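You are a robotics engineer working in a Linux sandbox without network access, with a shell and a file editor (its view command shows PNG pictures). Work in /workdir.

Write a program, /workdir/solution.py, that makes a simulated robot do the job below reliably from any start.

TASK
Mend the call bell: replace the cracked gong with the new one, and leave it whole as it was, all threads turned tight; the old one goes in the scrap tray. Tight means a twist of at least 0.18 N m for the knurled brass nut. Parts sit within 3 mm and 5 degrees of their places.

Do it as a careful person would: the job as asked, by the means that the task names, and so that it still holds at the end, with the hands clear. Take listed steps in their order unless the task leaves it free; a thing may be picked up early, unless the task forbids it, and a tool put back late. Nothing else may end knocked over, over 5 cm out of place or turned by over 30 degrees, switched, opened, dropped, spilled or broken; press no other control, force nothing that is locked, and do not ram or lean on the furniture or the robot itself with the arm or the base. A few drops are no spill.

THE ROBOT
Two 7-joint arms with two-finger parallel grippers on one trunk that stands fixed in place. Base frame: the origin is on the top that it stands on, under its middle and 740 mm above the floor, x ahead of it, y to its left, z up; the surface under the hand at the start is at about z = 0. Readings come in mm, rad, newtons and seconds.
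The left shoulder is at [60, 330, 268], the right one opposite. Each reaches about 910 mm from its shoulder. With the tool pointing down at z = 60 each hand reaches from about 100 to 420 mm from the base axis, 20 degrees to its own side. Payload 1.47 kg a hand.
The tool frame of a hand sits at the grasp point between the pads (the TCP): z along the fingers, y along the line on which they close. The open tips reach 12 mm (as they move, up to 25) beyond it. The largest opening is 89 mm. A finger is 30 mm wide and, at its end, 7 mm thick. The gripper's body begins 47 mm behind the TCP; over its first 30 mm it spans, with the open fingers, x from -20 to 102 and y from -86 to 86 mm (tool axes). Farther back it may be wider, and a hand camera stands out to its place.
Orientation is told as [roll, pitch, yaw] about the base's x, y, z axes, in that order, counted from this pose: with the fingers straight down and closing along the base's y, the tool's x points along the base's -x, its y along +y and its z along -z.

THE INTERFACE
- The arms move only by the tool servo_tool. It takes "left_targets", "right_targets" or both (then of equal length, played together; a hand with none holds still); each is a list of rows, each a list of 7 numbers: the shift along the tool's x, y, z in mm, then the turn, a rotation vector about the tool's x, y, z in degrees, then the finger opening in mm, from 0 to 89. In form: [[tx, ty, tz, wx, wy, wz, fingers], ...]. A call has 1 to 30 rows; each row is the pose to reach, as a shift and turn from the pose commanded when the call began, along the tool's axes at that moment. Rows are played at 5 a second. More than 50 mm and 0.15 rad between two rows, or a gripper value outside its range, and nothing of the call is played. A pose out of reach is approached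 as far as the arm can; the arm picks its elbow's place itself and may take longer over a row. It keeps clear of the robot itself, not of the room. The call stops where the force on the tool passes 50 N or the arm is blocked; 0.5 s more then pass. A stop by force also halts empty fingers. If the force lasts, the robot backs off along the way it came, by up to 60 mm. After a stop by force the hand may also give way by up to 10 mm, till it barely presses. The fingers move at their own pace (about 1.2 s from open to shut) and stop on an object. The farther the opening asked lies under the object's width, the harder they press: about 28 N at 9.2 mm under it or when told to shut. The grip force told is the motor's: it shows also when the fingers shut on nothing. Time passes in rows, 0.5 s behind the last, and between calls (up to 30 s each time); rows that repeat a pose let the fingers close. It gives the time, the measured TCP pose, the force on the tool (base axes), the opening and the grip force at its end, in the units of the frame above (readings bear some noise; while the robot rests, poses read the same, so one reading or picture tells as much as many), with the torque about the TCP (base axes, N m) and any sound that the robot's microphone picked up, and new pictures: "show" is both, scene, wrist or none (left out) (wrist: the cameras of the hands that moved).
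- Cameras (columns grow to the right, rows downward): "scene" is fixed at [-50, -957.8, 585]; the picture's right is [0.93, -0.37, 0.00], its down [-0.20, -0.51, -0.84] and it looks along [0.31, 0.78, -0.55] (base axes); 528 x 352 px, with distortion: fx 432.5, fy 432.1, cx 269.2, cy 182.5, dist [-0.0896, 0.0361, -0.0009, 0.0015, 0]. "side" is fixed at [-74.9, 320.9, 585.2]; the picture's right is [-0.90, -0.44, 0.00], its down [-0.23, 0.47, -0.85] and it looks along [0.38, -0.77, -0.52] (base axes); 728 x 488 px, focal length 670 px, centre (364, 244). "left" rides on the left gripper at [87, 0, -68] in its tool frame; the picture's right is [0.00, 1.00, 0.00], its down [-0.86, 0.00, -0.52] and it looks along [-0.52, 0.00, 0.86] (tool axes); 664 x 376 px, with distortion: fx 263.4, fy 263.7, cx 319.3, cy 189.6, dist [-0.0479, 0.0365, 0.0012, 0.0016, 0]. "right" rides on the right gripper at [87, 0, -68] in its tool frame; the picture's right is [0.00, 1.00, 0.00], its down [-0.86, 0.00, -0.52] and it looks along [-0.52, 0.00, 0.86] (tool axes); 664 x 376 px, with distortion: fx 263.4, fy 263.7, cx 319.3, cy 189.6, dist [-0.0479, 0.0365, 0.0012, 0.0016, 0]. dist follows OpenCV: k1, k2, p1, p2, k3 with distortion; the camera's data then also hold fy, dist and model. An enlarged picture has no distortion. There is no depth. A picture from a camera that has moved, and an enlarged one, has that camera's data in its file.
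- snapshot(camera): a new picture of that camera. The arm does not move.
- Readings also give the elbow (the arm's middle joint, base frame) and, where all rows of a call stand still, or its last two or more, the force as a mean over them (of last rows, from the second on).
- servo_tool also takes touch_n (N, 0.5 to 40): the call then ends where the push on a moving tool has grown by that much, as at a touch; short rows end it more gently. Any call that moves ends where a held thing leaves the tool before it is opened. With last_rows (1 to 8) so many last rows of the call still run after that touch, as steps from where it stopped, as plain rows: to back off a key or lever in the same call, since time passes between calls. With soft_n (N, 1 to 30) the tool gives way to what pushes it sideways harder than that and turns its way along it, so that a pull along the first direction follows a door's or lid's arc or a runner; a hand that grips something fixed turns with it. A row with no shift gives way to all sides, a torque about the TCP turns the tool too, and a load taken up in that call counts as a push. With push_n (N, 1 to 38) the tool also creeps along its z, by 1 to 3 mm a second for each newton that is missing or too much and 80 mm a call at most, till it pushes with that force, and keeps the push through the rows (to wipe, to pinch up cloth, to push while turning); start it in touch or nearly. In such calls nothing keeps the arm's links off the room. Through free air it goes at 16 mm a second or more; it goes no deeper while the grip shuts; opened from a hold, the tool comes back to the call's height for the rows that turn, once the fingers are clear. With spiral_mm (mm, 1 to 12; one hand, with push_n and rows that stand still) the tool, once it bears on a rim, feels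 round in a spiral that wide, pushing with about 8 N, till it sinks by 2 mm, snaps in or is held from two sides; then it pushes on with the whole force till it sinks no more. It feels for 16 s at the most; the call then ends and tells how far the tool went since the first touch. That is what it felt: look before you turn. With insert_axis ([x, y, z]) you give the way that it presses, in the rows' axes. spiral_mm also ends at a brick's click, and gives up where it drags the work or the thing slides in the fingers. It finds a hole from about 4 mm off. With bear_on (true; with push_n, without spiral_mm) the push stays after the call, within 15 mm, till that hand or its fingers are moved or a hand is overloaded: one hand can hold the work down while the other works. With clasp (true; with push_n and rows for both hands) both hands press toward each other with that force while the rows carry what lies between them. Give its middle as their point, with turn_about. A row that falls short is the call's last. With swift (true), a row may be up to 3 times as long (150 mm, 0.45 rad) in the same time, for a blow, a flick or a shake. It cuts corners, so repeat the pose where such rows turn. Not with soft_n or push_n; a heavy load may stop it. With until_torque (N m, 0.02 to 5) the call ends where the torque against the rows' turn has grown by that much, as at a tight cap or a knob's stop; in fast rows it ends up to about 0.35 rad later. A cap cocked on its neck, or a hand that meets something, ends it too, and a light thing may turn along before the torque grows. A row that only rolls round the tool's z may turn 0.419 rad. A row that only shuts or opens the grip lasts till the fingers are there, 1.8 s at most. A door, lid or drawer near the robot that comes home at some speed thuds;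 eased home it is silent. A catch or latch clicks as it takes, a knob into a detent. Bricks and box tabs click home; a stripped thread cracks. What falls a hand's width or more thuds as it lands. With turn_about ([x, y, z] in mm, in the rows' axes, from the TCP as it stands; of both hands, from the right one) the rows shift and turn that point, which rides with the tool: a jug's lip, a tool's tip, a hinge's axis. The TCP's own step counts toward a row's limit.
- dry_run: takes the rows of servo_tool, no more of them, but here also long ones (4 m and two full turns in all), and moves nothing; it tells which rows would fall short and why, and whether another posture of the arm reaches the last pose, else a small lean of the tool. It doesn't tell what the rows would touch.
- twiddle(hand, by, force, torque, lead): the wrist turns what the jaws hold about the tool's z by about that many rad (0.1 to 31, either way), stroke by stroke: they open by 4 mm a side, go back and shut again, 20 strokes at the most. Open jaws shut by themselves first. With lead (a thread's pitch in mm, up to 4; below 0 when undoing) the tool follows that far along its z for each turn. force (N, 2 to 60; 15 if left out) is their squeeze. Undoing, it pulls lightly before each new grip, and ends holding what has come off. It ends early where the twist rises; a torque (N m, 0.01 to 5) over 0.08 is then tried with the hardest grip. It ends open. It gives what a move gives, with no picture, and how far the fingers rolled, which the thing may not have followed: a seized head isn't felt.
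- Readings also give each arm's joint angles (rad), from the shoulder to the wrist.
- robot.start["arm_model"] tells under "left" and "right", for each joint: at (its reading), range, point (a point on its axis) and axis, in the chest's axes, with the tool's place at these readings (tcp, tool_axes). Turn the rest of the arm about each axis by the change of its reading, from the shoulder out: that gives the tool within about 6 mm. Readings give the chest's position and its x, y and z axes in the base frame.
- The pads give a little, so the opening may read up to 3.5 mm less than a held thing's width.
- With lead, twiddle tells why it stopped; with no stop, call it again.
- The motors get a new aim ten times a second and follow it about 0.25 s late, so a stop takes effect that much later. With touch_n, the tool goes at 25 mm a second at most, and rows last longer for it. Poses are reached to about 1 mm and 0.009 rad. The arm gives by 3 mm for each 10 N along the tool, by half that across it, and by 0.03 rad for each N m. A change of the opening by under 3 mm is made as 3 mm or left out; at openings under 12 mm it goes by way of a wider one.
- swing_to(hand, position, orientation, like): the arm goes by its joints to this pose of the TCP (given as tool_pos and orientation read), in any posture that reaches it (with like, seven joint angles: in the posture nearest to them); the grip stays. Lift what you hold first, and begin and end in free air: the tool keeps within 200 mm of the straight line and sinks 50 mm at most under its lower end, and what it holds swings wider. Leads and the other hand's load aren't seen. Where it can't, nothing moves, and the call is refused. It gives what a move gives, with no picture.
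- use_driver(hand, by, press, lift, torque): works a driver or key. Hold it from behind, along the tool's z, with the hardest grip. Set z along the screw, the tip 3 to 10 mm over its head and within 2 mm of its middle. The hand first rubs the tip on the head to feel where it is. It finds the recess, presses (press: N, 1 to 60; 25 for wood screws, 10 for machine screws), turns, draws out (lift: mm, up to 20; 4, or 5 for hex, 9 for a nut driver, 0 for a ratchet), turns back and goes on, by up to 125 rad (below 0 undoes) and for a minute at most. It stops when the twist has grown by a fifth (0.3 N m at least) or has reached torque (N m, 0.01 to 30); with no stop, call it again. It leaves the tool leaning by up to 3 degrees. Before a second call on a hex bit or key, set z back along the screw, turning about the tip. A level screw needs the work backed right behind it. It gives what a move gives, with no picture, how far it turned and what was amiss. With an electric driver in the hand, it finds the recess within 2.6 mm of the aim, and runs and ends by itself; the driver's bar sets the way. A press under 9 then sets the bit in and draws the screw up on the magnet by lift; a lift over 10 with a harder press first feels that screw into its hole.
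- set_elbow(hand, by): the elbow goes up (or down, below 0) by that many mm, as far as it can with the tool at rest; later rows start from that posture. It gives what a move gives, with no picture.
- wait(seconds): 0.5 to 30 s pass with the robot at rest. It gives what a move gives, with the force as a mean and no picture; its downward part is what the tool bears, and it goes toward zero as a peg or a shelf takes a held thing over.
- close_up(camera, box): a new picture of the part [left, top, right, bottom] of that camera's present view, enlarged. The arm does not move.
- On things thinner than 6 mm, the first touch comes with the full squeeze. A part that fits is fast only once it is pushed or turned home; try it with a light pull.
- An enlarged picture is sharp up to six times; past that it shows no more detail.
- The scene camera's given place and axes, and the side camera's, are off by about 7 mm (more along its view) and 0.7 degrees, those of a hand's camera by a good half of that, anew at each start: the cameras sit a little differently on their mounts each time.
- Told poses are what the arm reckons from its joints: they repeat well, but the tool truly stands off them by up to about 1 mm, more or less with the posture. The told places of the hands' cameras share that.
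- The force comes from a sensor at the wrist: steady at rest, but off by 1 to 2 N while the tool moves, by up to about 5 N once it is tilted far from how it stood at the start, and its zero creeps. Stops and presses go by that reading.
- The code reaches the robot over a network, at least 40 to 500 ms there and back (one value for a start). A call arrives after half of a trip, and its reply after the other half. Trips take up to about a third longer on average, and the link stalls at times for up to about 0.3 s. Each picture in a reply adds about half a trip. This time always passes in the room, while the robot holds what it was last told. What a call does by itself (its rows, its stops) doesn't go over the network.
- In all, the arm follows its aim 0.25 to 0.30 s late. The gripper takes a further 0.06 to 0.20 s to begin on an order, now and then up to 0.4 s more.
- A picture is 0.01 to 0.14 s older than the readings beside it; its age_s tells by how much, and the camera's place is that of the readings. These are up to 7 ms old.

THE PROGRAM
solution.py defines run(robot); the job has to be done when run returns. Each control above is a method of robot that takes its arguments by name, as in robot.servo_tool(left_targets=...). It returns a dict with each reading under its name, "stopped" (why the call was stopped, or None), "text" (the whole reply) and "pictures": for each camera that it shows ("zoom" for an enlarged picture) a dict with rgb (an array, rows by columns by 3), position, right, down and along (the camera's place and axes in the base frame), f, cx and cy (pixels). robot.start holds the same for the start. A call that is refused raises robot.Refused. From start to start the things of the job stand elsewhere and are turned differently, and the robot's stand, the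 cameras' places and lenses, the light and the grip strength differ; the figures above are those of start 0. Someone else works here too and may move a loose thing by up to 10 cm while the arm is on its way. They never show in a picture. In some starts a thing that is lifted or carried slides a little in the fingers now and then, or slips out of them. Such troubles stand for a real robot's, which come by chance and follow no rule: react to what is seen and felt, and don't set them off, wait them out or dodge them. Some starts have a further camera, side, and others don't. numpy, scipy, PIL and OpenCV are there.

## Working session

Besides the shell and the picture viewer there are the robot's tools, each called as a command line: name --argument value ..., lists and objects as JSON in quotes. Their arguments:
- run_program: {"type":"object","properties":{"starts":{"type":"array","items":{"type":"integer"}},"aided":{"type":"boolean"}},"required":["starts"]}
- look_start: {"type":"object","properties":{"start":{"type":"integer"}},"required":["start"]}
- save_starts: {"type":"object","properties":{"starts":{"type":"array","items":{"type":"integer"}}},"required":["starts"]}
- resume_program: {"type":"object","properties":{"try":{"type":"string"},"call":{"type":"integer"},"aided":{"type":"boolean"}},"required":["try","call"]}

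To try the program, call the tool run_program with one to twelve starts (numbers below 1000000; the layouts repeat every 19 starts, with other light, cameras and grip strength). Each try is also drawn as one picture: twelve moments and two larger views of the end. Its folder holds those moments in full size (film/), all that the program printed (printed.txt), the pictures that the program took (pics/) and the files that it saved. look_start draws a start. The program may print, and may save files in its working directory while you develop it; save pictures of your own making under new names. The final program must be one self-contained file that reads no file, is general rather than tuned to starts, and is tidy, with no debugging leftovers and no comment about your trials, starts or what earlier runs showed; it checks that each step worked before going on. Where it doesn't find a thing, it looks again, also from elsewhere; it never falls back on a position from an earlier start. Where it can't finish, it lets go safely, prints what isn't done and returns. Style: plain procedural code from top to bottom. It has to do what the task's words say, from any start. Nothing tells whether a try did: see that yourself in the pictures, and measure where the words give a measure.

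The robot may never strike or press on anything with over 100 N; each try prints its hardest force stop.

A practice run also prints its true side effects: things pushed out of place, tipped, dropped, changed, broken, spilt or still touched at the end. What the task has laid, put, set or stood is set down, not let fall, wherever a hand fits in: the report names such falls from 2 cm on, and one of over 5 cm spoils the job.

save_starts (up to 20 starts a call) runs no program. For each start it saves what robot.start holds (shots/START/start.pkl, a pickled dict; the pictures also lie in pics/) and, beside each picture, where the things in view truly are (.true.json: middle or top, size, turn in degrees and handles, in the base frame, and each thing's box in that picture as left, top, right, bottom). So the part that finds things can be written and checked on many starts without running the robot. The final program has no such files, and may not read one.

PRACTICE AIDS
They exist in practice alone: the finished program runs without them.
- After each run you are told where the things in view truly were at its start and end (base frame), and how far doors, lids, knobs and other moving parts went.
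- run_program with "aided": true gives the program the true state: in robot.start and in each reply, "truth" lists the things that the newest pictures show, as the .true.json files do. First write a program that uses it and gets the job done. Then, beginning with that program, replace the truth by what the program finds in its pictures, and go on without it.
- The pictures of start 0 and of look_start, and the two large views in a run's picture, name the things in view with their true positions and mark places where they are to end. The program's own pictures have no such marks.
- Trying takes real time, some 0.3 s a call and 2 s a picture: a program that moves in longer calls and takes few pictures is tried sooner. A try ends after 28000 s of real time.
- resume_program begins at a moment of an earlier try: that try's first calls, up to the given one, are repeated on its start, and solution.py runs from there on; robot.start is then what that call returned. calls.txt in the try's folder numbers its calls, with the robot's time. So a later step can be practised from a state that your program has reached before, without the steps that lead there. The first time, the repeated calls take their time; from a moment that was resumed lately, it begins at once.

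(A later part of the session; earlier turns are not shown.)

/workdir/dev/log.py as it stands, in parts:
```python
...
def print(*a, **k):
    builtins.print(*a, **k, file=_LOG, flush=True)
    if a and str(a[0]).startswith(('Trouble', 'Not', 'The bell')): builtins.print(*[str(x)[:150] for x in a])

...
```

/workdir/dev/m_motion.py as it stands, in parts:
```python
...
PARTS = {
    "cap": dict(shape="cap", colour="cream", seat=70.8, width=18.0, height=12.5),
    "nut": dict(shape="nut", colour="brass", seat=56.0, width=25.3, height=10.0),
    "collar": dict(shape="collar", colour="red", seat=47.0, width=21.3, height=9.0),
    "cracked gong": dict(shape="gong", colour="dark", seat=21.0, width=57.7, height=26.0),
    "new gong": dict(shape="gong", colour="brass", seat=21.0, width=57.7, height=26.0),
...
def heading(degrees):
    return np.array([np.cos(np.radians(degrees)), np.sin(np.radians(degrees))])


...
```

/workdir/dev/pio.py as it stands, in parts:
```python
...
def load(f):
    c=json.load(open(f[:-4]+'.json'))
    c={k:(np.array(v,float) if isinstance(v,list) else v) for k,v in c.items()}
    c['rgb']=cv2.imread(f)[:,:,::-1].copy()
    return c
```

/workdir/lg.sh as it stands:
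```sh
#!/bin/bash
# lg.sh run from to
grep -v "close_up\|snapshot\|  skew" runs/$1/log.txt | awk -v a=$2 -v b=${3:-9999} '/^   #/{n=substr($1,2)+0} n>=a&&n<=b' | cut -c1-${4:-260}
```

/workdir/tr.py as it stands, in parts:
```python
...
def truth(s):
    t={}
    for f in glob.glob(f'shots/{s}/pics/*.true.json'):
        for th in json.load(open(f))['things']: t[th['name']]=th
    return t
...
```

```bash
cd /workdir && ls runs/030_start61/pics | grep -v json | tail -32 | tr '\n' ' '; ./lg.sh 030_start61 260 282 200 | grep -v dry_run; echo; ./lg.sh 030_start69 150 160 200 | grep -v dry_run; ./lg.sh 030_start72 138 146 200 | grep -v dry_run
```

```text
267_right.png 270_zoom.png 272_zoom.png 274_zoom.png 277_zoom.png 280_zoom.png 284_zoom.png 285_zoom.png 292_zoom.png 293_zoom.png 296_zoom.png 299_scene.png 300_right.png 304_zoom.png 307_zoom.png 314_zoom.png 315_zoom.png 326_zoom.png 327_zoom.png 329_zoom.png 335_zoom.png 343_zoom.png 346_zoom.png 366_zoom.png 390_zoom.png 393_zoom.png 398_zoom.png 399_zoom.png 406_zoom.png 407_zoom.png 421_zoom.png 422_zoom.png    #260 se r t679 413.2 -163.4 39.3 55.2 -0.1 F 0.6 -0.4 0.0 Tz 0.0 w 41.6 g 0 | stopped in row 8 (right hand): touch
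Trouble: the right hand met something.
   #263 se r t683 412.9 -164.1 130.4 55.2 -0.2 F 0.8 -0.6 -0.2 Tz -0.01 w 41.6 g 0 | 
CHOSE 1.0 [ 412.6 -164.3   27.8   70.2    0. ] 17.3
   #265 se r t686 412.1 -164.4 129.1 69.9 0.4 F 0.7 -0.1 -0.3 Tz 0.0 w 41.6 g 0 | 
SEEN nut [ 412.59 -164.25    0.      0.      0.  ] 0.72 0.03
   #267 se r t688 412.5 -165.1 68.6 70.4 -0.3 F 0.8 -0.1 0.2 Tz -0.01 w 41.6 g 0 | 
   #268 se r t691 412.6 -163.5 27.9 69.9 -0.1 F 0.8 -0.2 0.1 Tz -0.01 w 41.6 g 0 | 
SEEN nut [ 412.57 -164.26    0.      0.      0.  ] 0.93 -0.09
   #270 se r t693 413.4 -164.3 27.4 70.4 0.3 F 0.7 -0.2 0.0 Tz 0.0 w 41.6 g 0 | 
   #271 se r t694 412.1 -164.7 27.4 69.9 -0.1 F 0.8 -0.2 0.0 Tz 0.0 w 41.6 g 0 | 
   #272 se r t695 412.4 -163.7 28.6 70.4 -0.2 F 1.0 -0.8 0.2 Tz -0.01 w 41.6 g 0 | 
   #273 se r t697 412.5 -163.7 28.6 70.4 -0.2 F 0.6 -0.7 0.2 Tz -0.01 w 25.7 g 28 | 
      TRUE nut [413, -164, 5] y-30 t0
HELD {'name': 'nut', 'middle': array([-0.41086856,  0.        , 23.60250254]), 'square': np.True_, 'tilt': 0.0}
   #274 se r t699 412.5 -163.4 36.4 70.4 -0.2 F 0.5 -0.6 -0.5 Tz -0.01 w 25.7 g 28 | 
      TRUE nut [413, -164, 13] y-30 t0
   #275 se r t703 269.3 -332.4 118.4 70.4 0.0 F 0.9 -0.3 -0.6 Tz 0.0 w 25.7 g 28 | 
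      TRUE nut [269, -332, 95] y-30 t1
BELL [ 269.55 -332.82] 0.78 0.02
INHAND nut [-0.3   0.24 -0.  ] 0.89 -0.12
   #278 se r t705 270.0 -332.3 111.9 70.4 0.0 F 0.6 -0.6 -0.5 Tz 0.0 w 25.7 g 28 | 
      TRUE nut [269, -332, 88] y-30 t1
   #279 se r t709 269.9 -332.0 92.1 70.4 0.0 F 0.4 0.0 0.8 Tz 0.0 w 25.7 g 28 | stopped in row 12 (right hand): touch
      TRUE red collar [270, -332, 52] y85 t0; nut [269, -332, 68] y-30 t0; base [269, -332, 40] y-89 t0
LANDED nut [0.38 0.21 0.2 ]
LANDED nut [0.38 0.21 0.2 ]
   #280 tw r t776 268.9 -331.6 87.1 -180.5 -0.2 F 0.7 -0.5 0.0 Tz -0.01 w 38.3 g 0 | fingers rolled: 20.071 / strokes: 7
      TRUE gong [270, -331, 34] y-38 t0; red collar [270, -332, 52] y84 t0; nut [269, -331, 64] y-105 t0; base [269, -331, 40] y-90 t0
   #281 tw r t838 268.1 -328.3 85.2 -161.3 -0.1 F 0.7 -0.6 0.0 Tz 0.0 w 38.1 g 0 | fingers rolled: 15.359 / strokes: 6
      TRUE gong [269, -329, 34] y-39 t0; red collar [269, -329, 52] y83 t0; nut [268, -329, 61] y91 t0; base [268, -329, 40] y-91 t0
   #282 tw r t863 267.6 -328.7 84.9 -43.6 0.4 F 0.7 -0.6 0.2 Tz 0.0 w 37.5 g 0 | fingers rolled: 1.937 / strokes: 3 / stopped: the twist at the wrist rose to the torque asked for
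      TRUE gong [269, -329, 34] y-36 t0; red collar [269, -329, 51] y86 t0; nut [268, -329, 61] y-32 t0; base [268, -329, 40] y-88 t0

   #150 se r t444 274.3 -524.6 280.2 -152.3 0.3 F -0.7 0.8 0.4 Tz 0.03 w 88.8 g 0 | 
STEP 7 fit_loose new gong after call 151
CHOSE 0.9 [ 388.6 -196.2   24.3 -127.8    0. ] 30
   #153 se r t448 388.9 -196.9 129.4 -127.7 -0.2 F -0.5 0.5 0.2 Tz 0.03 w 74.1 g 0 | 
SEEN new gong [ 388.27 -193.84    0.      0.      0.  ] 0.82 -0.33
   #155 se r t450 388.4 -193.2 65.0 -128.1 0.4 F 0.0 0.7 0.4 Tz 0.04 w 74.1 g 0 | 
      TRUE gong [365, -147, 13] y-45 t0
   #156 se r t452 388.2 -194.0 43.2 -127.7 0.0 F -0.5 0.5 1.0 Tz 0.03 w 74.1 g 0 | stopped in row 7 (right hand): touch
      TRUE gong [366, -145, 13] y-45 t0
Trouble: the right hand met something.
   #159 se r t455 387.6 -193.8 131.0 -127.7 0.1 F -0.6 0.7 0.5 Tz 0.03 w 74.1 g 0 | 
CHOSE 0.7 [ 388.3 -193.8   24.3 -112.5    0. ] 30
CHOSE 0.7 [ 342.6 -239.5   24.3 -132.2    0. ] 30
   #140 se r t404 343.5 -239.5 130.8 -132.4 0.0 F 0.3 -0.3 0.2 Tz -0.01 w 74.1 g 0 | 
SEEN new gong [ 343.36 -237.78    0.      0.      0.  ] 0.69 -0.26
   #142 se r t405 343.0 -237.9 63.9 -131.9 -0.1 F 0.0 -0.4 0.3 Tz -0.01 w 74.1 g 0 | 
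      TRUE gong [295, -217, 13] y99 t0
   #143 se r t407 343.6 -237.3 43.8 -132.4 -0.1 F 0.2 -0.4 0.3 Tz -0.01 w 74.1 g 0 | stopped in row 6 (right hand): touch
      TRUE gong [297, -218, 13] y99 t0
Trouble: the right hand met something.
   #146 se r t409 344.0 -237.5 130.2 -132.4 -0.1 F 0.0 -0.3 0.2 Tz 0.0 w 74.1 g 0 | 
```

View /workdir/runs/030_start61/pics/300_right.png

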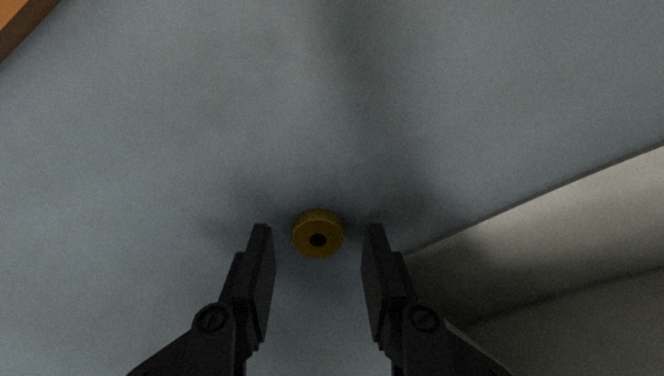

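```bash
cd /workdir && ./lg.sh 030_start71 22 84 200 | grep -v dry_run
```

```text
   #22 se l t43 229.3 115.1 140.0 66.0 0.1 F -0.1 0.2 0.1 Tz 0.01 w 88.8 g 0 | 
CALIB 0.2 [1.   0.97 1.   0.72 1.   0.97 0.82 0.92 0.79 1.   0.81 1.  ]
SURVEY [ 2.57 -0.78  6.62 -0.2   0.13  0.25] [220.72 120.28] {'new gong': array([249.51742772, 249.87992145,   0.        ,   0.        ,
         0.        ])} [np.float64(1.95), np.float64(0.35), np.float64(0.31)] [166.78359985 -37.85977173]
STEP 2 clear_lane after call 24
LANE [1.3, 1.6, 0.5, 0.6, 0.9, 1.1, 1.4, 0.7, 0.6, 0.5, 1.0, 1.2, 1.8] 21 91 91
LANE [1.3, 1.6, 0.5, 0.6, 0.9, 1.1, 1.4, 0.7, 0.6, 0.5, 1.0, 1.2, 1.8] 21 91 91
STEP 3 put_aside cap after call 24
   #25 se l t46 221.3 120.0 129.4 91.7 -0.2 F 0.0 0.1 0.2 Tz 0.01 w 34.0 g 0 | 
BELL [220.62 120.31] 0.79 -0.06
POST cap [0.21 0.01 0.41] 1.0 0.01
LANE [1.3, 1.6, 0.5, 0.6, 0.9, 1.2, 1.5, 0.7, 0.7, 0.4, 1.0, 1.1, 1.7] 21 91 91
   #28 se l t48 220.3 120.4 130.7 91.2 0.0 F -0.2 0.1 0.0 Tz 0.0 w 80.0 g 0 | 
BELL [220.87 120.34] 0.79 -0.07
   #30 se l t51 219.0 180.1 199.2 91.2 0.0 F 0.1 0.2 -0.2 Tz 0.01 w 80.0 g 0 | 
   #31 sw r t53 313.9 -9.2 248.0 51.7 36.8 F 0.0 -0.3 0.5 Tz 0.03 w 66.0 g 0 | 
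   #32 sw r t57 313.7 -9.6 248.4 75.9 64.0 F 0.2 -0.2 0.8 Tz 0.06 w 66.0 g 0 | 
   #33 sw r t58 222.8 47.5 121.3 91.5 66.9 F 0.3 0.1 0.7 Tz 0.07 w 66.0 g 0 | 
BELL [220.5  120.22] 0.65 -0.12
   #35 se r t60 221.9 58.4 76.1 91.2 67.0 F -0.2 -0.4 0.6 Tz 0.01 w 66.0 g 0 | 
   #36 se r t63 221.6 92.2 48.6 91.6 66.9 F -0.7 0.0 2.7 Tz -0.04 w 66.0 g 0 | stopped in row 13 (right hand): touch
      TRUE scrap tray [163, -36, 15] y-121 t0
Trouble: the right hand met something.
   #39 se l t65 219.1 180.0 199.2 91.2 0.0 F -0.2 0.1 0.1 Tz 0.01 w 80.0 g 0 | 
   #40 se l t67 218.7 180.1 200.1 91.2 -0.1 F -0.5 -0.1 0.1 Tz 0.0 w 80.0 g 0 | 
   #41 se r t68 221.7 92.2 73.5 91.6 66.8 F -0.2 0.0 0.8 Tz -0.02 w 72.0 g 0 | 
   #42 se r t71 222.6 46.7 121.3 91.6 67.2 F -0.1 -0.3 0.3 Tz 0.01 w 72.0 g 0 | 
   #43 sw r t72 313.4 -9.8 248.1 75.9 63.9 F -0.2 0.1 0.6 Tz -0.01 w 72.0 g 0 | 
   #44 sw r t76 314.4 -9.7 247.9 51.8 36.6 F 0.1 -0.1 0.6 Tz 0.03 w 72.0 g 0 | 
   #45 sw r t78 216.0 -156.7 340.3 48.0 0.1 F -0.2 0.1 -0.1 Tz 0.01 w 72.0 g 0 | 
   #46 se l t80 221.4 120.8 129.9 91.7 0.1 F -0.4 0.0 0.2 Tz 0.0 w 34.0 g 0 | 
BELL [220.8  120.42] 0.78 -0.1
POST cap [0.18 0.01 0.47] 1.0 -0.0
LANE [1.3, 1.7, 0.5, 0.7, 1.0, 1.1, 1.5, 0.9, 0.5, 0.6, 0.9, 1.1, 1.8] 36 106 97
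   #49 se l t83 220.7 119.9 129.9 97.4 0.1 F -0.2 0.0 0.0 Tz 0.0 w 79.2 g 0 | 
BELL [220.88 120.43] 0.79 -0.01
   #51 se l t85 204.4 178.9 199.6 97.4 -0.3 F -0.5 0.0 -0.1 Tz 0.0 w 79.2 g 0 | 
   #52 sw r t87 366.7 -60.4 248.0 41.4 36.8 F 0.0 -0.2 0.6 Tz 0.03 w 72.0 g 0 | 
   #53 sw r t91 367.2 -59.8 248.8 84.5 52.1 F 0.0 -0.2 0.6 Tz 0.03 w 72.0 g 0 | 
   #54 sw r t93 241.3 51.0 121.5 106.4 66.8 F 0.2 -0.4 0.5 Tz 0.03 w 72.0 g 0 | 
BELL [220.5  120.32] 0.65 -0.11
   #56 se r t94 238.3 60.3 76.8 106.5 66.9 F 0.1 -0.2 0.7 Tz 0.01 w 66.0 g 0 | 
   #57 se r t98 229.7 90.7 47.9 106.3 66.6 F -0.4 -0.9 3.1 Tz -0.03 w 66.0 g 0 | stopped in row 13 (right hand): touch
      TRUE scrap tray [161, -27, 15] y-120 t0
Trouble: the right hand met something.
   #60 se l t99 204.4 178.8 199.7 97.4 -0.3 F -0.4 -0.1 -0.3 Tz 0.0 w 79.2 g 0 | 
   #61 se l t101 203.5 178.0 199.6 97.4 0.1 F -0.1 -0.1 0.0 Tz 0.0 w 79.2 g 0 | 
   #62 se r t103 229.5 90.2 71.9 106.0 67.3 F 0.2 -0.2 0.7 Tz 0.04 w 72.0 g 0 | 
      TRUE scrap tray [160, -27, 15] y-120 t0
   #63 se r t105 242.4 47.0 121.4 106.5 66.6 F 0.0 -0.3 0.4 Tz 0.02 w 72.0 g 0 | 
   #64 sw r t107 367.5 -60.1 248.6 84.3 52.3 F 0.2 -0.1 0.7 Tz 0.06 w 72.0 g 0 | 
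   #65 sw r t110 366.8 -60.6 247.9 41.6 36.7 F -0.1 -0.1 0.3 Tz 0.02 w 72.0 g 0 | 
   #66 sw r t113 216.4 -157.0 340.9 47.9 0.3 F 0.3 -0.6 0.5 Tz 0.0 w 72.0 g 0 | 
   #67 se l t115 220.3 120.0 130.1 97.4 0.2 F -0.1 -0.3 -0.1 Tz 0.0 w 33.6 g 0 | 
BELL [220.93 120.39] 0.79 -0.03
POST cap [0.19 0.02 0.54] 1.0 0.01
LANE [1.4, 1.7, 0.5, 0.8, 1.0, 1.1, 1.5, 0.9, 0.4, 0.7, 0.9, 1.2, 2.0] 54 124 98
   #70 se l t117 221.1 120.6 130.3 97.8 -0.2 F -0.5 0.2 -0.1 Tz 0.01 w 80.0 g 0 | 
BELL [220.68 120.21] 0.76 -0.04
   #72 se l t119 186.4 169.6 200.0 97.8 -0.2 F -0.3 -0.1 0.1 Tz 0.0 w 80.0 g 0 | 
   #73 sw r t122 389.0 -86.8 248.5 36.4 36.6 F 0.0 -0.1 0.9 Tz 0.04 w 72.0 g 0 | 
   #74 sw r t125 388.7 -86.6 248.7 100.6 35.7 F 0.1 0.0 0.3 Tz 0.03 w 72.0 g 0 | 
   #75 sw r t127 261.2 60.5 121.2 124.3 67.0 F 0.0 -0.2 0.3 Tz 0.01 w 72.0 g 0 | 
BELL [220.75 120.59] 0.68 -0.11
   #77 se r t129 256.8 69.1 76.8 124.4 67.2 F 0.4 -0.4 0.4 Tz 0.03 w 66.0 g 0 | 
   #78 se r t132 232.9 101.0 43.5 124.3 66.6 F 0.0 -0.2 0.6 Tz 0.01 w 66.0 g 0 | 
   #79 se r t134 233.9 101.8 36.7 124.3 67.1 F 0.3 -0.4 1.4 Tz 0.02 w 66.0 g 0 | stopped in row 7 (right hand): touch
   #80 se r t136 234.3 102.3 36.2 124.6 67.5 F -0.5 -2.9 12.4 Tz 0.11 w 66.8 g 2 | 
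   #81 se r t137 234.4 102.4 35.9 124.7 67.8 F -0.8 -4.1 20.1 Tz 0.14 w 67.2 g 4 | 
   #82 se r t138 234.4 102.4 36.0 124.7 67.7 F 0.5 -2.0 17.4 Tz 0.16 w 67.2 g 4 | 
   #83 se l t140 220.0 120.8 129.8 97.3 -0.1 F -0.5 0.0 -0.1 Tz 0.0 w 34.4 g 0 | 
BELL [220.83 120.45] 0.71 -0.08
```

```bash
cd /workdir && cat tr.py; python3 - <<'E'
from tr import *
import json,glob
for s in range(19):
    try:
        T=truth(s)
    except Exception as e:
        print(s,e); continue
    if s==4:
        for k,v in T.items(): print(k,{a:b for a,b in v.items() if a in('centre','size','yaw','tilt','top')})
    print(s,[(k[:9],T[k]['centre'][:2],T[k]['yaw']) for k in ('cracked gong','scrap tray','call bell leaflet') if k in T], T.get('call bell leaflet',{}).get('size'))
E
```

```text
import json,glob,pickle
def truth(s):
    t={}
    for f in glob.glob(f'shots/{s}/pics/*.true.json'):
        for th in json.load(open(f))['things']: t[th['name']]=th
    return t
def start(s): return pickle.load(open(f'shots/{s}/start.pkl','rb'))
0 [('cracked g', [270.0, -280.0], -90.0), ('scrap tra', [303.0, -461.0], -60.0), ('call bell', [512.0, -314.0], -86.0)] [420.0, 193.0, 265.0]
1 [('cracked g', [270.0, -430.0], -90.0), ('scrap tra', [298.0, -643.0], -105.0)] None
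2 [('cracked g', [320.0, -280.0], -90.0), ('scrap tra', [314.0, -439.0], -91.0), ('call bell', [549.0, -290.0], -92.0)] [420.0, 193.0, 265.0]
3 [('cracked g', [320.0, -380.0], -90.0), ('scrap tra', [270.0, -589.0], -112.0), ('call bell', [591.0, -393.0], -83.0)] [420.0, 193.0, 265.0]
gong {'centre': [340.0, -224.0, 13.0], 'size': [58.0, 58.0, 26.0], 'yaw': -38.0, 'tilt': 0}
red collar {'centre': [270.0, -330.0, 51.0], 'size': [22.0, 21.0, 9.0], 'yaw': -90.0, 'tilt': 0}
knurled brass nut {'centre': [270.0, -330.0, 61.0], 'size': [26.0, 25.0, 10.0], 'yaw': -90.0, 'tilt': 0}
cream plunger cap {'centre': [270.0, -330.0, 77.0], 'size': [18.0, 18.0, 13.0], 'yaw': -90.0, 'tilt': 0}
cracked gong {'centre': [270.0, -330.0, 34.0], 'size': [58.0, 58.0, 26.0], 'yaw': -90.0, 'tilt': 0}
scrap {'top': [286.0, -509.0, 4.0], 'size': [124.0, 114.0], 'yaw': -121.0}
call bell leaflet {'centre': [514.0, -418.0, 133.0], 'size': [420.0, 193.0, 265.0], 'yaw': -91.0, 'tilt': 0}
brown cover frame {'centre': [300.0, 45.0, 5.0], 'size': [262.0, 150.0, 9.0], 'yaw': -3.0, 'tilt': 0}
scrap tray {'centre': [286.0, -509.0, 15.0], 'size': [130.0, 120.0, 30.0], 'yaw': -121.0, 'tilt': 0}
green fuse carrier {'centre': [390.0, 200.0, 11.0], 'size': [16.0, 32.0, 22.0], 'yaw': -91.0, 'tilt': 0}
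red lens {'centre': [310.0, 175.0, 6.0], 'size': [16.0, 16.0, 12.0], 'yaw': -90.0, 'tilt': 0}
black bell base {'centre': [270.0, -330.0, 40.0], 'size': [96.0, 96.0, 79.0], 'yaw': -90.0, 'tilt': 0}
4 [('cracked g', [270.0, -330.0], -90.0), ('scrap tra', [286.0, -509.0], -121.0), ('call bell', [514.0, -418.0], -91.0)] [420.0, 193.0, 265.0]
5 [('cracked g', [270.0, -380.0], -90.0), ('scrap tra', [255.0, -590.0], -80.0)] None
6 [('cracked g', [320.0, -330.0], -90.0), ('scrap tra', [263.0, -503.0], -75.0), ('call bell', [549.0, -452.0], -90.0)] [420.0, 193.0, 265.0]
7 [('cracked g', [320.0, -330.0], -90.0), ('scrap tra', [288.0, -542.0], -112.0), ('call bell', [586.0, -357.0], -94.0)] [420.0, 193.0, 265.0]
8 [('cracked g', [220.0, 120.0], -90.0), ('call bell', [487.0, 174.0], -88.0)] [420.0, 193.0, 265.0]
9 [('cracked g', [270.0, -230.0], -90.0), ('scrap tra', [277.0, -385.0], -101.0), ('call bell', [498.0, -294.0], -88.0)] [420.0, 193.0, 265.0]
10 [('cracked g', [311.0, 141.0], -135.0), ('scrap tra', [170.0, 8.0], -119.0), ('call bell', [533.0, -20.0], -135.0)] [420.0, 193.0, 265.0]
11 [('cracked g', [320.0, -280.0], -90.0), ('scrap tra', [322.0, -520.0], -114.0), ('call bell', [599.0, -349.0], -89.0)] [420.0, 193.0, 265.0]
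12 [('cracked g', [320.0, -380.0], -90.0), ('scrap tra', [273.0, -526.0], -107.0), ('call bell', [608.0, -372.0], -91.0)] [420.0, 193.0, 265.0]
13 [('cracked g', [270.0, -380.0], -90.0), ('scrap tra', [253.0, -584.0], -89.0)] None
14 [('cracked g', [220.0, 120.0], -90.0), ('scrap tra', [162.0, -45.0], -121.0), ('call bell', [487.0, 113.0], -86.0)] [420.0, 193.0, 265.0]
15 [('cracked g', [270.0, -380.0], -90.0), ('call bell', [538.0, -386.0], -94.0)] [420.0, 193.0, 265.0]
16 [('cracked g', [270.0, -230.0], -90.0), ('scrap tra', [319.0, -404.0], -97.0), ('call bell', [538.0, -282.0], -92.0)] [420.0, 193.0, 265.0]
17 [('cracked g', [320.0, -380.0], -90.0), ('scrap tra', [291.0, -537.0], -96.0), ('call bell', [588.0, -369.0], -85.0)] [420.0, 193.0, 265.0]
18 [('cracked g', [320.0, -280.0], -90.0), ('scrap tra', [324.0, -492.0], -53.0), ('call bell', [566.0, -349.0], -93.0)] [420.0, 193.0, 265.0]
```

View /workdir/runs/030_start61/pics/299_scene.png

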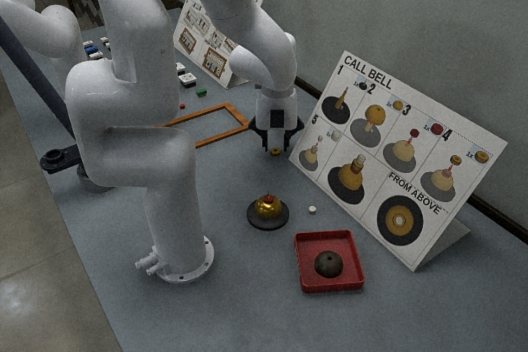

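```bash
cd /workdir && cat dev/v.py dev/pio.py | head -70; cat > dev/cl.py <<'E'
import sys,pickle,glob,re
sys.path.insert(0,'/workdir')
exec(open('/workdir/dev/m_motion.py').read()+open('/workdir/dev/m_vision.py').read()+open('/workdir/dev/m_job.py').read())
from tr import truth
def draw(job,s,extra=None):
    b=job['bell']; im=np.full((400,400,3),255,np.uint8)
    P=lambda p:(int(200-(p[1]-b[1])/2.4),int(200-(p[0]-b[0])/2.4))
    c=job['clutter']; c=c[np.argsort(c[:,2])]
    for p in c:
        x,y=P(p); v=int(220-p[2]*0.8); im[max(y-1,0):y+2,max(x-1,0):x+2]=(v,v,v) if p[2]>25 else (200,255,200)
    cv2.polylines(im,[np.array([P(p) for p in job['tray']])],True,(0,0,255))
    for k,t in truth(s%19).items():
        if 'centre' in t:
            box=cv2.boxPoints((tuple(t['centre'][:2]),tuple(t['size'][:2]),t['yaw']))
            cv2.polylines(im,[np.array([P(p) for p in box])],True,(255,100,0))
    if 'lane' in job: cv2.line(im,P(b),P(b-300*heading(job['lane'])),(255,0,255))
    for k,p in job['loose'].items(): cv2.circle(im,P(p),int(PARTS[k]['width']/4.8),(0,150,255),-1)
    cv2.putText(im,str(s),(5,20),0,0.7,(0,0,255),2)
    return im
if __name__=='__main__':
    ims=[]
    for r in sys.argv[1:]:
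        s=int(r.split('start')[1]); ims.append(draw(pickle.load(open(f'/workdir/runs/{r}/job6.pkl','rb')),s))
    while len(ims)%3: ims.append(ims[0]*0)
    cv2.imwrite('/workdir/pics/cl.png',np.vstack([np.hstack(ims[i:i+3]) for i in range(0,len(ims),3)]))
E
python3 dev/cl.py 030_start71 030_start61 028_start46 028_start48 030_start66 030_start72
```

```text
import sys; sys.path.insert(0,'.')
from dev.pio import *
from tr import truth,start
exec(open('dev/m_motion.py').read()); exec(open('dev/m_vision.py').read())
np.set_printoptions(precision=2,suppress=True,linewidth=200)
def img(v,g=0.7): return np.ascontiguousarray((255*(np.clip(np.exp(v['tone'])-12,0,255)/255)**g).astype(np.uint8)[:,:,::-1])
def dots(im,U,col):
    for u in U: cv2.circle(im,(int(round(u[0])),int(round(u[1]))),1,col,-1)
def grid(ims,n,out='pics/m.png',W=1600):
    h=max(i.shape[0] for i in ims);w=max(i.shape[1] for i in ims);R=(len(ims)+n-1)//n
    M=np.zeros((R*h,n*w,3),np.uint8)
    for k,i in enumerate(ims): M[k//n*h:k//n*h+i.shape[0],k%n*w:k%n*w+i.shape[1]]=i
    if M.shape[1]>W: M=cv2.resize(M,None,fx=W/M.shape[1],fy=W/M.shape[1],interpolation=cv2.INTER_AREA)
    cv2.imwrite(out,M)
def snum(d): return int(d.rstrip('/').split('start')[-1])
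import json,glob,cv2,numpy as np
def load(f):
    c=json.load(open(f[:-4]+'.json'))
    c={k:(np.array(v,float) if isinstance(v,list) else v) for k,v in c.items()}
    c['rgb']=cv2.imread(f)[:,:,::-1].copy()
    return c
```

View /workdir/pics/cl.png

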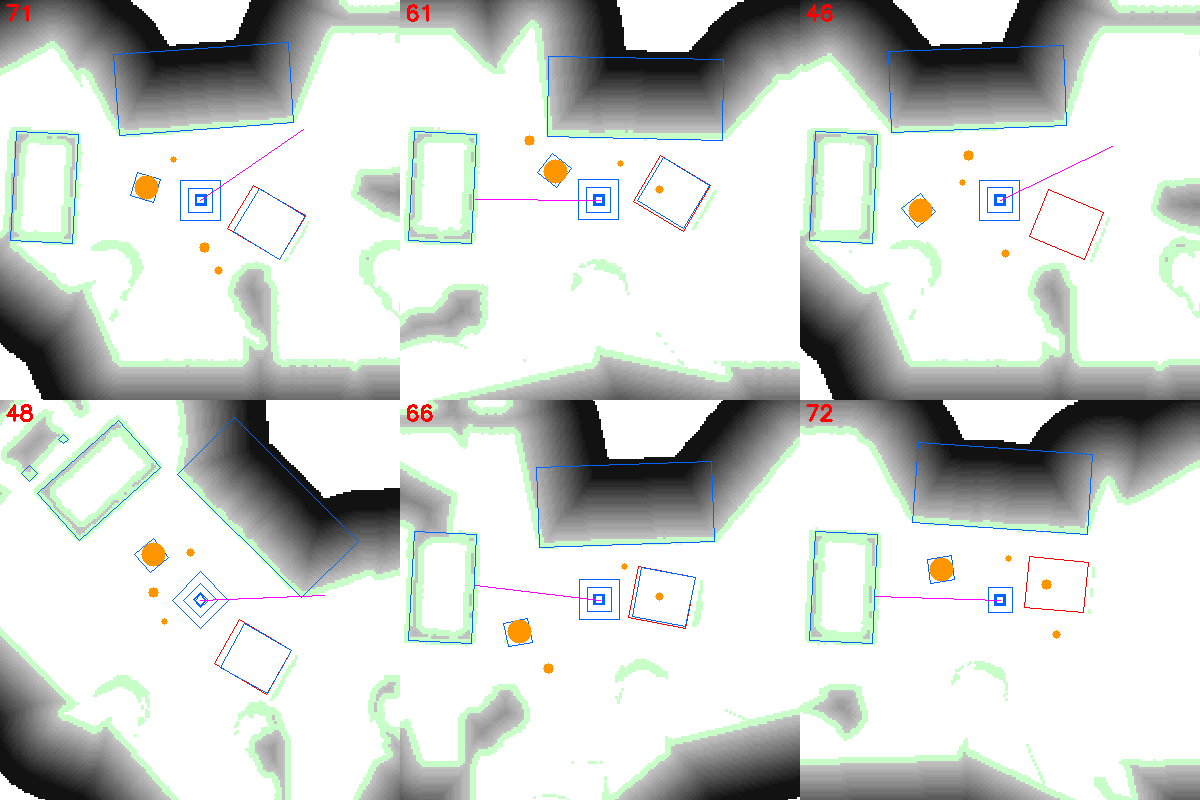

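```bash
cd /workdir && for r in runs/028* runs/030*; do echo -n "${r:5} "; grep LANDED $r/log.txt | uniq | sed 's/LANDED //; s/  */ /g' | tr '\n' ' '; echo; done; ./lg.sh 030_start63 176 186 230;  ./lg.sh 030_start64 179 186 230; ./lg.sh 030_start71 255 264 230
```

```text
028_start43 new gong [ 0.47 -0.18 -0.2 ] collar [-0.15 -0.18 0.1 ] nut [-0.93 -0.04 2.1 ] nut [-4.53 -2.54 -2. ] cap [0.53 0.14 0. ] 
028_start46 new gong [ 0.38 -0.83 -0.1 ] collar [-0.14 -0.24 0.1 ] nut [-0.2 -0.64 0.2 ] cap [ 0.2 -0.52 0.2 ] 
028_start48 new gong [ 0.29 0.18 -0.1 ] collar [ 0.52 0.32 19. ] collar [ 0.72 0.22 -0.3 ] nut [-0.96 -0.38 0.1 ] cap [-0.16 -0.46 -0.2 ] 
028_start49 new gong [ 0.27 0.13 -0. ] collar [ 0.98 -0.29 0.1 ] nut [-0.07 0.22 0.2 ] cap [0.32 0.3 0.2 ] 
028_start56 new gong [ 0.05 0.08 22.3 ] new gong [-2.45 -1.02 -2.7 ] collar [ 0.4 0.14 19.4 ] collar [-0.3 1.34 -0.1 ] nut [0.13 0.24 0.3 ] cap [0.13 0.19 6.3 ] cap [-0.37 0.89 0.2 ] 
030_start57 new gong [ 0.43 0.24 22.3 ] new gong [-1.27 -1.26 -3.5 ] 
030_start58 new gong [5.20e-01 2.00e-02 2.27e+01] new gong [-0.28 1.92 -0.9 ] collar [ 0.31 0.13 -0. ] nut [ 0.13 -0.15 0.3 ] cap [ 0.19 -0.06 6.8 ] cap [0.29 1.24 0.7 ] 
030_start59 new gong [0.54 0.22 0.1 ] 
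030_start61 new gong [0.16 0.16 0.3 ] collar [ 0.87 0.2 28.2 ] collar [-3.33 -3. -3.4 ] collar [ 0.38 -0.61 -0. ] nut [0.38 0.21 0.2 ] cap [0.33 0.62 0.3 ] 
030_start63 new gong [ 0.23 -0.19 22.1 ] new gong [-2.07 -7.39 -4.4 ] collar [0.3 0.41 0.1 ] nut [-0.62 0. -0.1 ] cap [0.09 0.45 6.2 ] cap [ 0.39 -0.65 0.2 ] 
030_start64 new gong [-0.23 -0.63 21.9 ] new gong [ 0.47 3.27 -5.4 ] collar [0.33 0.35 0.2 ] nut [-0.13 0.59 -0.1 ] cap [ 0.22 -0.25 0.2 ] 
030_start66 new gong [ 0.61 0.51 -0.4 ] 
030_start69 new gong [ 1.03 -0.33 -0.2 ] collar [-0.6 -0.41 0.1 ] nut [ 0.1 -0.29 2.5 ] nut [ 1.2 1.51 -1. ] cap [-0.13 0.09 6. ] cap [-0.03 1.39 0.8 ] 
030_start70 new gong [0.05 0.24 0. ] collar [ 0.18 -0.39 -0.1 ] nut [ 0.49 -0.25 3.1 ] nut [-1.01 -1.65 -0.6 ] cap [0.26 0.32 0.2 ] 
030_start71 new gong [0.03 0.06 0.1 ] collar [-0.22 -0.22 -0.3 ] nut [-0.04 -0.5 3.2 ] nut [-2.64 0.9 -1.3 ] cap [-0.13 -0.63 0.3 ] 
030_start72 new gong [ 0.37 0.45 -0.1 ] collar [-0.16 -0.01 0.3 ] 
030_start73 new gong [0.28 0.12 0.2 ] collar [-0.08 -0.12 -0. ] nut [-0.19 0.1 0.3 ] cap [0.33 0.33 0.1 ] 
   #176 se r t461 321.3 -228.6 31.5 -68.5 -0.1 F 0.1 -0.1 -0.8 Tz 0.0 w 57.6 g 27 | 
      TRUE gong [320, -228, 21] y179 t0
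   #177 se r t464 319.9 -330.6 115.7 -68.5 0.0 F 0.0 0.0 -0.8 Tz 0.0 w 57.6 g 28 | 
      TRUE gong [319, -330, 105] y179 t0
BELL [ 320.46 -331.67] 0.76 -0.11
INHAND new gong [-0.1   0.39  0.  ] 0.94 -0.48
   #180 se r t465 321.2 -331.1 106.5 -68.5 0.0 F 0.3 0.2 -1.0 Tz 0.0 w 57.6 g 27 | 
      TRUE gong [320, -330, 95] y179 t0
   #181 se r t470 321.0 -331.6 67.0 -68.5 0.0 F -0.3 -0.8 -1.1 Tz 0.0 w 57.6 g 27 | stopped in row 19 (right hand): touch
      TRUE gong [320, -330, 56] y179 t0
LANDED new gong [ 0.23 -0.19 22.1 ]
   #182 se r t488 318.7 -338.8 40.5 -69.9 -0.1 F 0.2 0.0 0.0 Tz 0.0 w 55.9 g 24 | the right tool went since the first touch: [-2.6, -7.3, -4.3] / stopped in row 3 (right hand): it sank and bears again, or is held from two sides
      TRUE gong [317, -337, 34] y-175 t3; base [317, -337, 40] y-91 t0
LANDED new gong [-2.07 -7.39 -4.4 ]
   #183 se r t489 318.7 -338.8 40.5 -69.9 -0.1 F -0.2 0.1 -0.3 Tz 0.0 w 68.3 g 0 | 
      TRUE gong [317, -336, 34] y-175 t0
   #184 se r t491 318.3 -338.2 130.2 -69.9 -0.1 F 0.0 -0.1 -0.5 Tz 0.0 w 68.3 g 0 | 
   #185 se r t493 320.6 -332.4 129.7 -69.9 0.2 F 0.1 -0.2 -0.3 Tz 0.0 w 73.3 g 0 | 
BELL [ 317.62 -337.07] 0.92 -0.07
POST new gong [-0.34 -0.12  0.89] 0.68 -0.15
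STEP 8 fit_loose collar after call 187
   #181 se r t530 318.3 -330.4 106.9 -149.6 -0.2 F -0.4 -0.2 -0.7 Tz 0.0 w 58.1 g 28 | 
      TRUE gong [319, -330, 96] y-62 t0
   #182 se r t531 319.0 -331.2 107.0 -149.6 -0.3 F -0.3 -0.2 -0.6 Tz 0.0 w 58.1 g 27 | 
      TRUE gong [320, -331, 96] y-62 t0
   #183 se r t536 318.7 -331.3 66.9 -149.6 -0.2 F -0.1 -0.2 -0.6 Tz 0.01 w 58.1 g 27 | stopped in row 19 (right hand): touch
      TRUE gong [320, -331, 56] y-62 t1
LANDED new gong [-0.23 -0.63 21.9 ]
   #184 se r t555 319.4 -327.4 39.6 -150.7 0.0 F -5.4 2.6 7.3 Tz -0.03 w 55.9 g 22 | the right tool went since the first touch: [0.1, 3.5, -5.5]
      TRUE gong [319, -328, 35] y-75 t5; base [317, -329, 40] y-90 t0
LANDED new gong [ 0.47  3.27 -5.4 ]
   #185 se r t557 319.4 -327.4 39.6 -150.8 -0.1 F -0.6 -0.3 -0.1 Tz 0.0 w 68.4 g 0 | 
      TRUE gong [318, -329, 34] y-76 t0
   #186 se r t560 319.9 -328.7 127.5 -150.8 -0.1 F -0.4 -0.2 -0.2 Tz -0.01 w 68.4 g 0 | 
   #257 se l t578 219.5 122.2 111.1 42.1 -0.1 F -1.3 -0.5 -0.9 Tz 0.01 w 25.6 g 28 | 
      TRUE nut [220, 122, 88] y-93 t0
   #258 se l t579 219.9 121.2 111.6 42.1 0.5 F -1.3 -0.3 -0.8 Tz 0.01 w 25.6 g 28 | 
      TRUE nut [220, 122, 89] y-93 t1
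   #259 se l t582 219.6 121.1 94.6 42.1 0.5 F -1.7 -0.2 0.0 Tz 0.02 w 25.6 g 28 | stopped in row 11 (left hand): touch
      TRUE nut [220, 121, 71] y-93 t0
LANDED nut [-0.04 -0.5   3.2 ]
   #260 se l t592 217.0 122.5 90.1 42.7 0.6 F -4.0 -2.5 0.4 Tz 0.01 w 24.8 g 28 | the left tool went since the first touch: [-2.4, 1.0, -1.3] / stopped in row 3 (left hand): it sank and bears again, or is held from two sides
      TRUE gong [217, 121, 34] y154 t0; red collar [217, 122, 52] y-130 t0; nut [217, 122, 68] y-101 t0; base [217, 122, 40] y-90 t0
LANDED nut [-2.64  0.9  -1.3 ]
   #261 tw l t663 219.2 127.2 86.7 -258.1 -0.8 F -1.1 -0.8 -0.6 Tz 0.0 w 38.0 g 0 | fingers rolled: 20.944 / strokes: 7
      TRUE gong [219, 127, 34] y147 t0; red collar [220, 127, 52] y-137 t0; nut [219, 127, 64] y138 t0; base [219, 127, 40] y-97 t0
   #262 tw l t730 218.9 128.1 83.5 -248.7 -1.0 F -1.0 -0.7 -0.3 Tz 0.02 w 38.0 g 0 | fingers rolled: 15.533 / strokes: 6
      TRUE red collar [219, 127, 52] y-137 t0; nut [219, 127, 61] y-33 t0
   #263 tw l t754 218.6 128.2 82.2 -137.7 0.6 F -1.0 -0.8 -0.4 Tz 0.02 w 38.0 g 0 | fingers rolled: 1.082 / strokes: 3 / stopped: the twist at the wrist rose to the torque asked for
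      TRUE gong [218, 127, 34] y140 t0; red collar [219, 127, 51] y-144 t0; nut [218, 127, 61] y-103 t0; base [218, 127, 40] y-104 t0
   #264 se l t756 218.6 128.1 82.1 -137.7 0.6 F -0.9 -0.6 -0.5 Tz 0.02 w 50.8 g 0 | 
```

```bash
cd /workdir && awk '/^STEP 10/,/^STEP 11/' runs/030_start63/log.txt | grep -v "close_up\|dry_run\|LANE" | awk '{ if ($1 ~ /^#/) print $1,$3,$5,$6,$7,$8,"F",$11,$12,$13,"T",$15,"w",$17,$19; else print}' | sed -n 10,70p | cut -c1-170; for r in runs/028* runs/030*; do echo -n "${r:5} "; grep -A1 " tw " $r/log.txt | grep -o "base \[[^]]*\] y[-0-9]*\|rolled: [-0-9.]*" | sed 's/base //; s/rolled: /r/; s/, 40\]/]/' | tr '\n' ' '; echo; done
```

```text
#237 l 321.5 -303.8 43.7 -95.8 F 0.4 -0.7 1.3 T -0.09 w 66.0 0
#238 l 321.6 -304.4 35.0 -95.9 F 0.0 -0.3 2.1 T -0.09 w 66.0 0
#239 l 322.0 -304.7 34.7 -96.0 F -0.6 2.8 8.6 T -0.2 w 66.8 2
#240 l 321.6 -304.9 34.5 -96.1 F -0.9 3.9 11.2 T -0.22 w 67.2 3
#241 l 321.4 -304.7 34.5 -95.9 F 0.5 1.5 10.7 T -0.18 w 66.8 2
      TRUE gong [318, -337, 34] y-174 t0; red collar [317, -337, 51] y-88 t0
#242 l 321.4 -304.6 34.5 -96.0 F 0.3 0.5 11.0 T -0.16 w 66.8 2
#243 r 318.3 -337.2 129.8 -96.0 F -0.2 -0.5 -0.3 T -0.01 w 41.7 0
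BELL [ 317.99 -336.84] 0.78 -0.1
#245 r 317.8 -336.4 130.0 -77.9 F -0.1 -0.3 -0.3 T -0.01 w 41.7 0
#246 r 318.1 -336.9 83.5 -77.9 F 0.0 -0.4 -0.1 T 0.0 w 41.7 0
BELL [ 318.01 -336.97] 0.62 -0.21
#248 r 318.2 -336.9 83.7 -77.9 F 0.3 -0.3 0.0 T 0.0 w 25.7 28
#249 r 318.2 -336.8 83.7 -80.1 F 0.0 -0.4 0.0 T 0.19 w 25.7 28
      TRUE nut [317, -337, 61] y-70 t0
#250 r 318.2 -336.8 83.7 -83.2 F 0.1 -0.4 -0.1 T 0.18 w 25.7 28
      TRUE nut [317, -337, 61] y-71 t0
#251 r 318.2 -336.7 83.7 -86.2 F 0.0 -0.1 -0.2 T 0.2 w 26.0 28
      TRUE red collar [317, -337, 51] y-89 t0
#252 r 318.2 -336.4 83.7 -89.2 F -0.2 -0.6 0.0 T 0.22 w 26.0 28
      TRUE nut [317, -337, 61] y-72 t0
#253 r 318.4 -336.4 83.5 -92.3 F 0.5 -0.3 -0.2 T 0.11 w 26.0 28
      TRUE gong [318, -337, 34] y-175 t0
#254 r 318.3 -336.8 83.5 -95.3 F 0.5 -0.1 -0.1 T 0.16 w 26.0 28
      TRUE red collar [317, -337, 51] y-90 t0
#255 r 318.3 -336.6 83.5 -98.3 F -0.4 -0.1 -0.2 T 0.11 w 25.7 28
#256 r 318.3 -336.5 83.5 -101.5 F -0.4 -0.9 0.2 T 0.08 w 25.7 28
#257 r 318.3 -336.7 83.5 -104.6 F -0.4 -0.2 0.1 T -0.03 w 25.2 28
#258 r 318.4 -336.8 83.5 -107.4 F -0.1 -0.4 -0.2 T 0.14 w 24.8 28
#259 r 318.4 -336.6 83.5 -110.1 F 0.3 -0.2 -0.1 T 0.18 w 24.8 28
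      TRUE nut [317, -337, 61] y-73 t0
#260 r 318.4 -336.8 83.5 -113.3 F 2.0 2.1 -0.3 T 0.21 w 25.2 28
      TRUE red collar [317, -337, 51] y-91 t0; nut [317, -337, 61] y-74 t0
#261 r 318.4 -336.8 83.5 -113.9 F 0.1 -0.5 -0.2 T -0.01 w 41.1 0
TWIST 0.22
#262 r 317.2 -337.2 84.1 -77.8 F 0.1 0.0 -0.2 T -0.01 w 41.1 0
#263 r 318.9 -336.7 84.0 -77.9 F -0.1 -0.2 -0.2 T 0.0 w 41.1 0
BELL [ 317.95 -337.  ] 0.69 -0.13
#265 r 317.2 -337.3 83.2 -77.8 F 0.0 -0.3 -0.1 T 0.0 w 41.1 0
#266 r 318.1 -336.5 84.5 -77.8 F 0.0 -0.4 -0.5 T 0.0 w 41.1 0
#267 r 318.0 -336.4 84.5 -77.8 F 0.2 -0.5 0.1 T 0.01 w 25.2 28
#268 r 318.1 -336.3 84.5 -80.2 F -2.4 1.4 0.2 T 0.24 w 25.2 28
      TRUE gong [318, -337, 34] y-176 t0; base [317, -337, 40] y-91 t0
#269 r 318.2 -336.5 84.5 -83.1 F -2.2 1.2 0.5 T 0.23 w 25.7 28
      TRUE nut [317, -337, 61] y-75 t0
#270 r 318.2 -336.6 84.5 -86.2 F -0.2 -0.4 0.0 T 0.23 w 25.7 28
      TRUE red collar [317, -337, 51] y-92 t0
#271 r 318.2 -336.3 84.5 -89.5 F 0.3 0.1 -0.3 T 0.2 w 26.0 28
      TRUE nut [317, -337, 61] y-76 t0
#272 r 318.2 -336.3 84.4 -92.2 F 1.6 2.7 0.2 T 0.19 w 26.0 28
#273 r 318.1 -336.7 84.5 -95.4 F 0.3 -0.2 -0.3 T 0.15 w 26.0 28
      TRUE red collar [317, -337, 51] y-93 t0
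#274 r 318.2 -336.6 84.4 -98.2 F 0.1 0.1 -0.1 T 0.13 w 26.0 28
      TRUE gong [318, -337, 34] y-177 t0
#275 r 318.3 -336.3 84.4 -101.6 F 0.0 0.1 -0.2 T 0.1 w 25.7 28
#276 r 318.2 -336.5 84.4 -104.6 F -0.8 -1.1 0.3 T 0.05 w 25.7 28
#277 r 318.3 -336.4 84.4 -107.6 F 0.4 -0.4 -0.2 T 0.02 w 25.2 28
#278 r 318.3 -336.3 84.4 -110.5 F 0.0 -0.2 0.0 T 0.09 w 24.8 28
#279 r 318.2 -336.6 84.4 -113.2 F 0.4 -1.0 0.0 T 0.23 w 24.8 28
      TRUE nut [317, -337, 61] y-77 t0
#280 r 318.2 -336.6 84.5 -113.7 F -0.1 -0.3 -0.1 T 0.0 w 40.8 0
028_start43 r-17.977 [269, -380] y-87 r-15.708 [269, -380] y-86 r-6.283 [268, -380] y-86 r16.93 [263, -383] y-88 r15.533 [264, -383] y-88 r5.079 
028_start46 r-13.439 r-12.566 r-12.566 r17.977 [219, 122] y-97 r15.882 [218, 123] y-103 r5.393 [218, 123] y-108 
028_start48 r-13.788 r-12.566 r-12.566 r19.897 [311, 143] y-135 r15.708 r5.288 
028_start49 r-17.977 [319, -280] y-90 r-12.566 r-9.425 r16.581 [318, -280] y-90 r15.708 r4.922 [318, -281] y-84 
028_start56 r-17.977 r-12.566 [320, -280] y-89 r-9.425 [321, -281] y-90 r17.453 [317, -278] y-93 r15.708 [316, -279] y-94 r4.311 [316, -278] y-95 
030_start57 r-17.977 [269, -282] y-91 r-16.057 [269, -284] y-85 r-3.142 [269, -285] y-85 
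030_start58 r-17.453 r-15.708 r-6.283 r17.279 r15.708 [270, -428] y-90 r4.52 [270, -428] y-84 
030_start59 r-17.977 r-12.566 r-9.425 [319, -281] y-90 
030_start61 r-17.628 [270, -332] y-90 r-15.708 [270, -332] y-89 r-6.283 r20.071 [269, -331] y-90 r15.359 [268, -329] y-91 r1.937 [268, -329] y-88 
030_start63 r-17.977 r-12.741 r-6.283 r17.977 [318, -337] y-93 r15.708 r3.578 [317, -337] y-90 
030_start64 r-17.802 [319, -330] y-90 r-12.566 r-6.283 r17.453 r15.708 [317, -329] y-91 r4.067 [316, -329] y-97 
030_start66 r-17.977 [269, -230] y-87 r-12.741 [268, -231] y-86 r-6.283 [270, -232] y-82 
030_start69 r-17.453 r-15.708 [320, -381] y-89 r-6.283 r17.977 [321, -379] y-90 r15.708 r3.456 
030_start70 r-17.977 r-15.708 [269, -381] y-90 r-3.142 r17.279 [268, -380] y-92 r15.533 [268, -380] y-93 r4.782 [268, -380] y-91 
030_start71 r-16.581 r-15.708 [220, 121] y-88 r-6.283 r20.944 [219, 127] y-97 r15.533 r1.082 [218, 127] y-104 
030_start72 r-17.453 r-15.708 [270, -381] y-90 r-6.283 [269, -380] y-88 
030_start73 r-17.977 [269, -232] y-89 r-12.741 r-9.425 [268, -232] y-87 r17.279 [268, -232] y-88 r15.708 [268, -233] y-89 r4.311 [267, -232] y-96 
```

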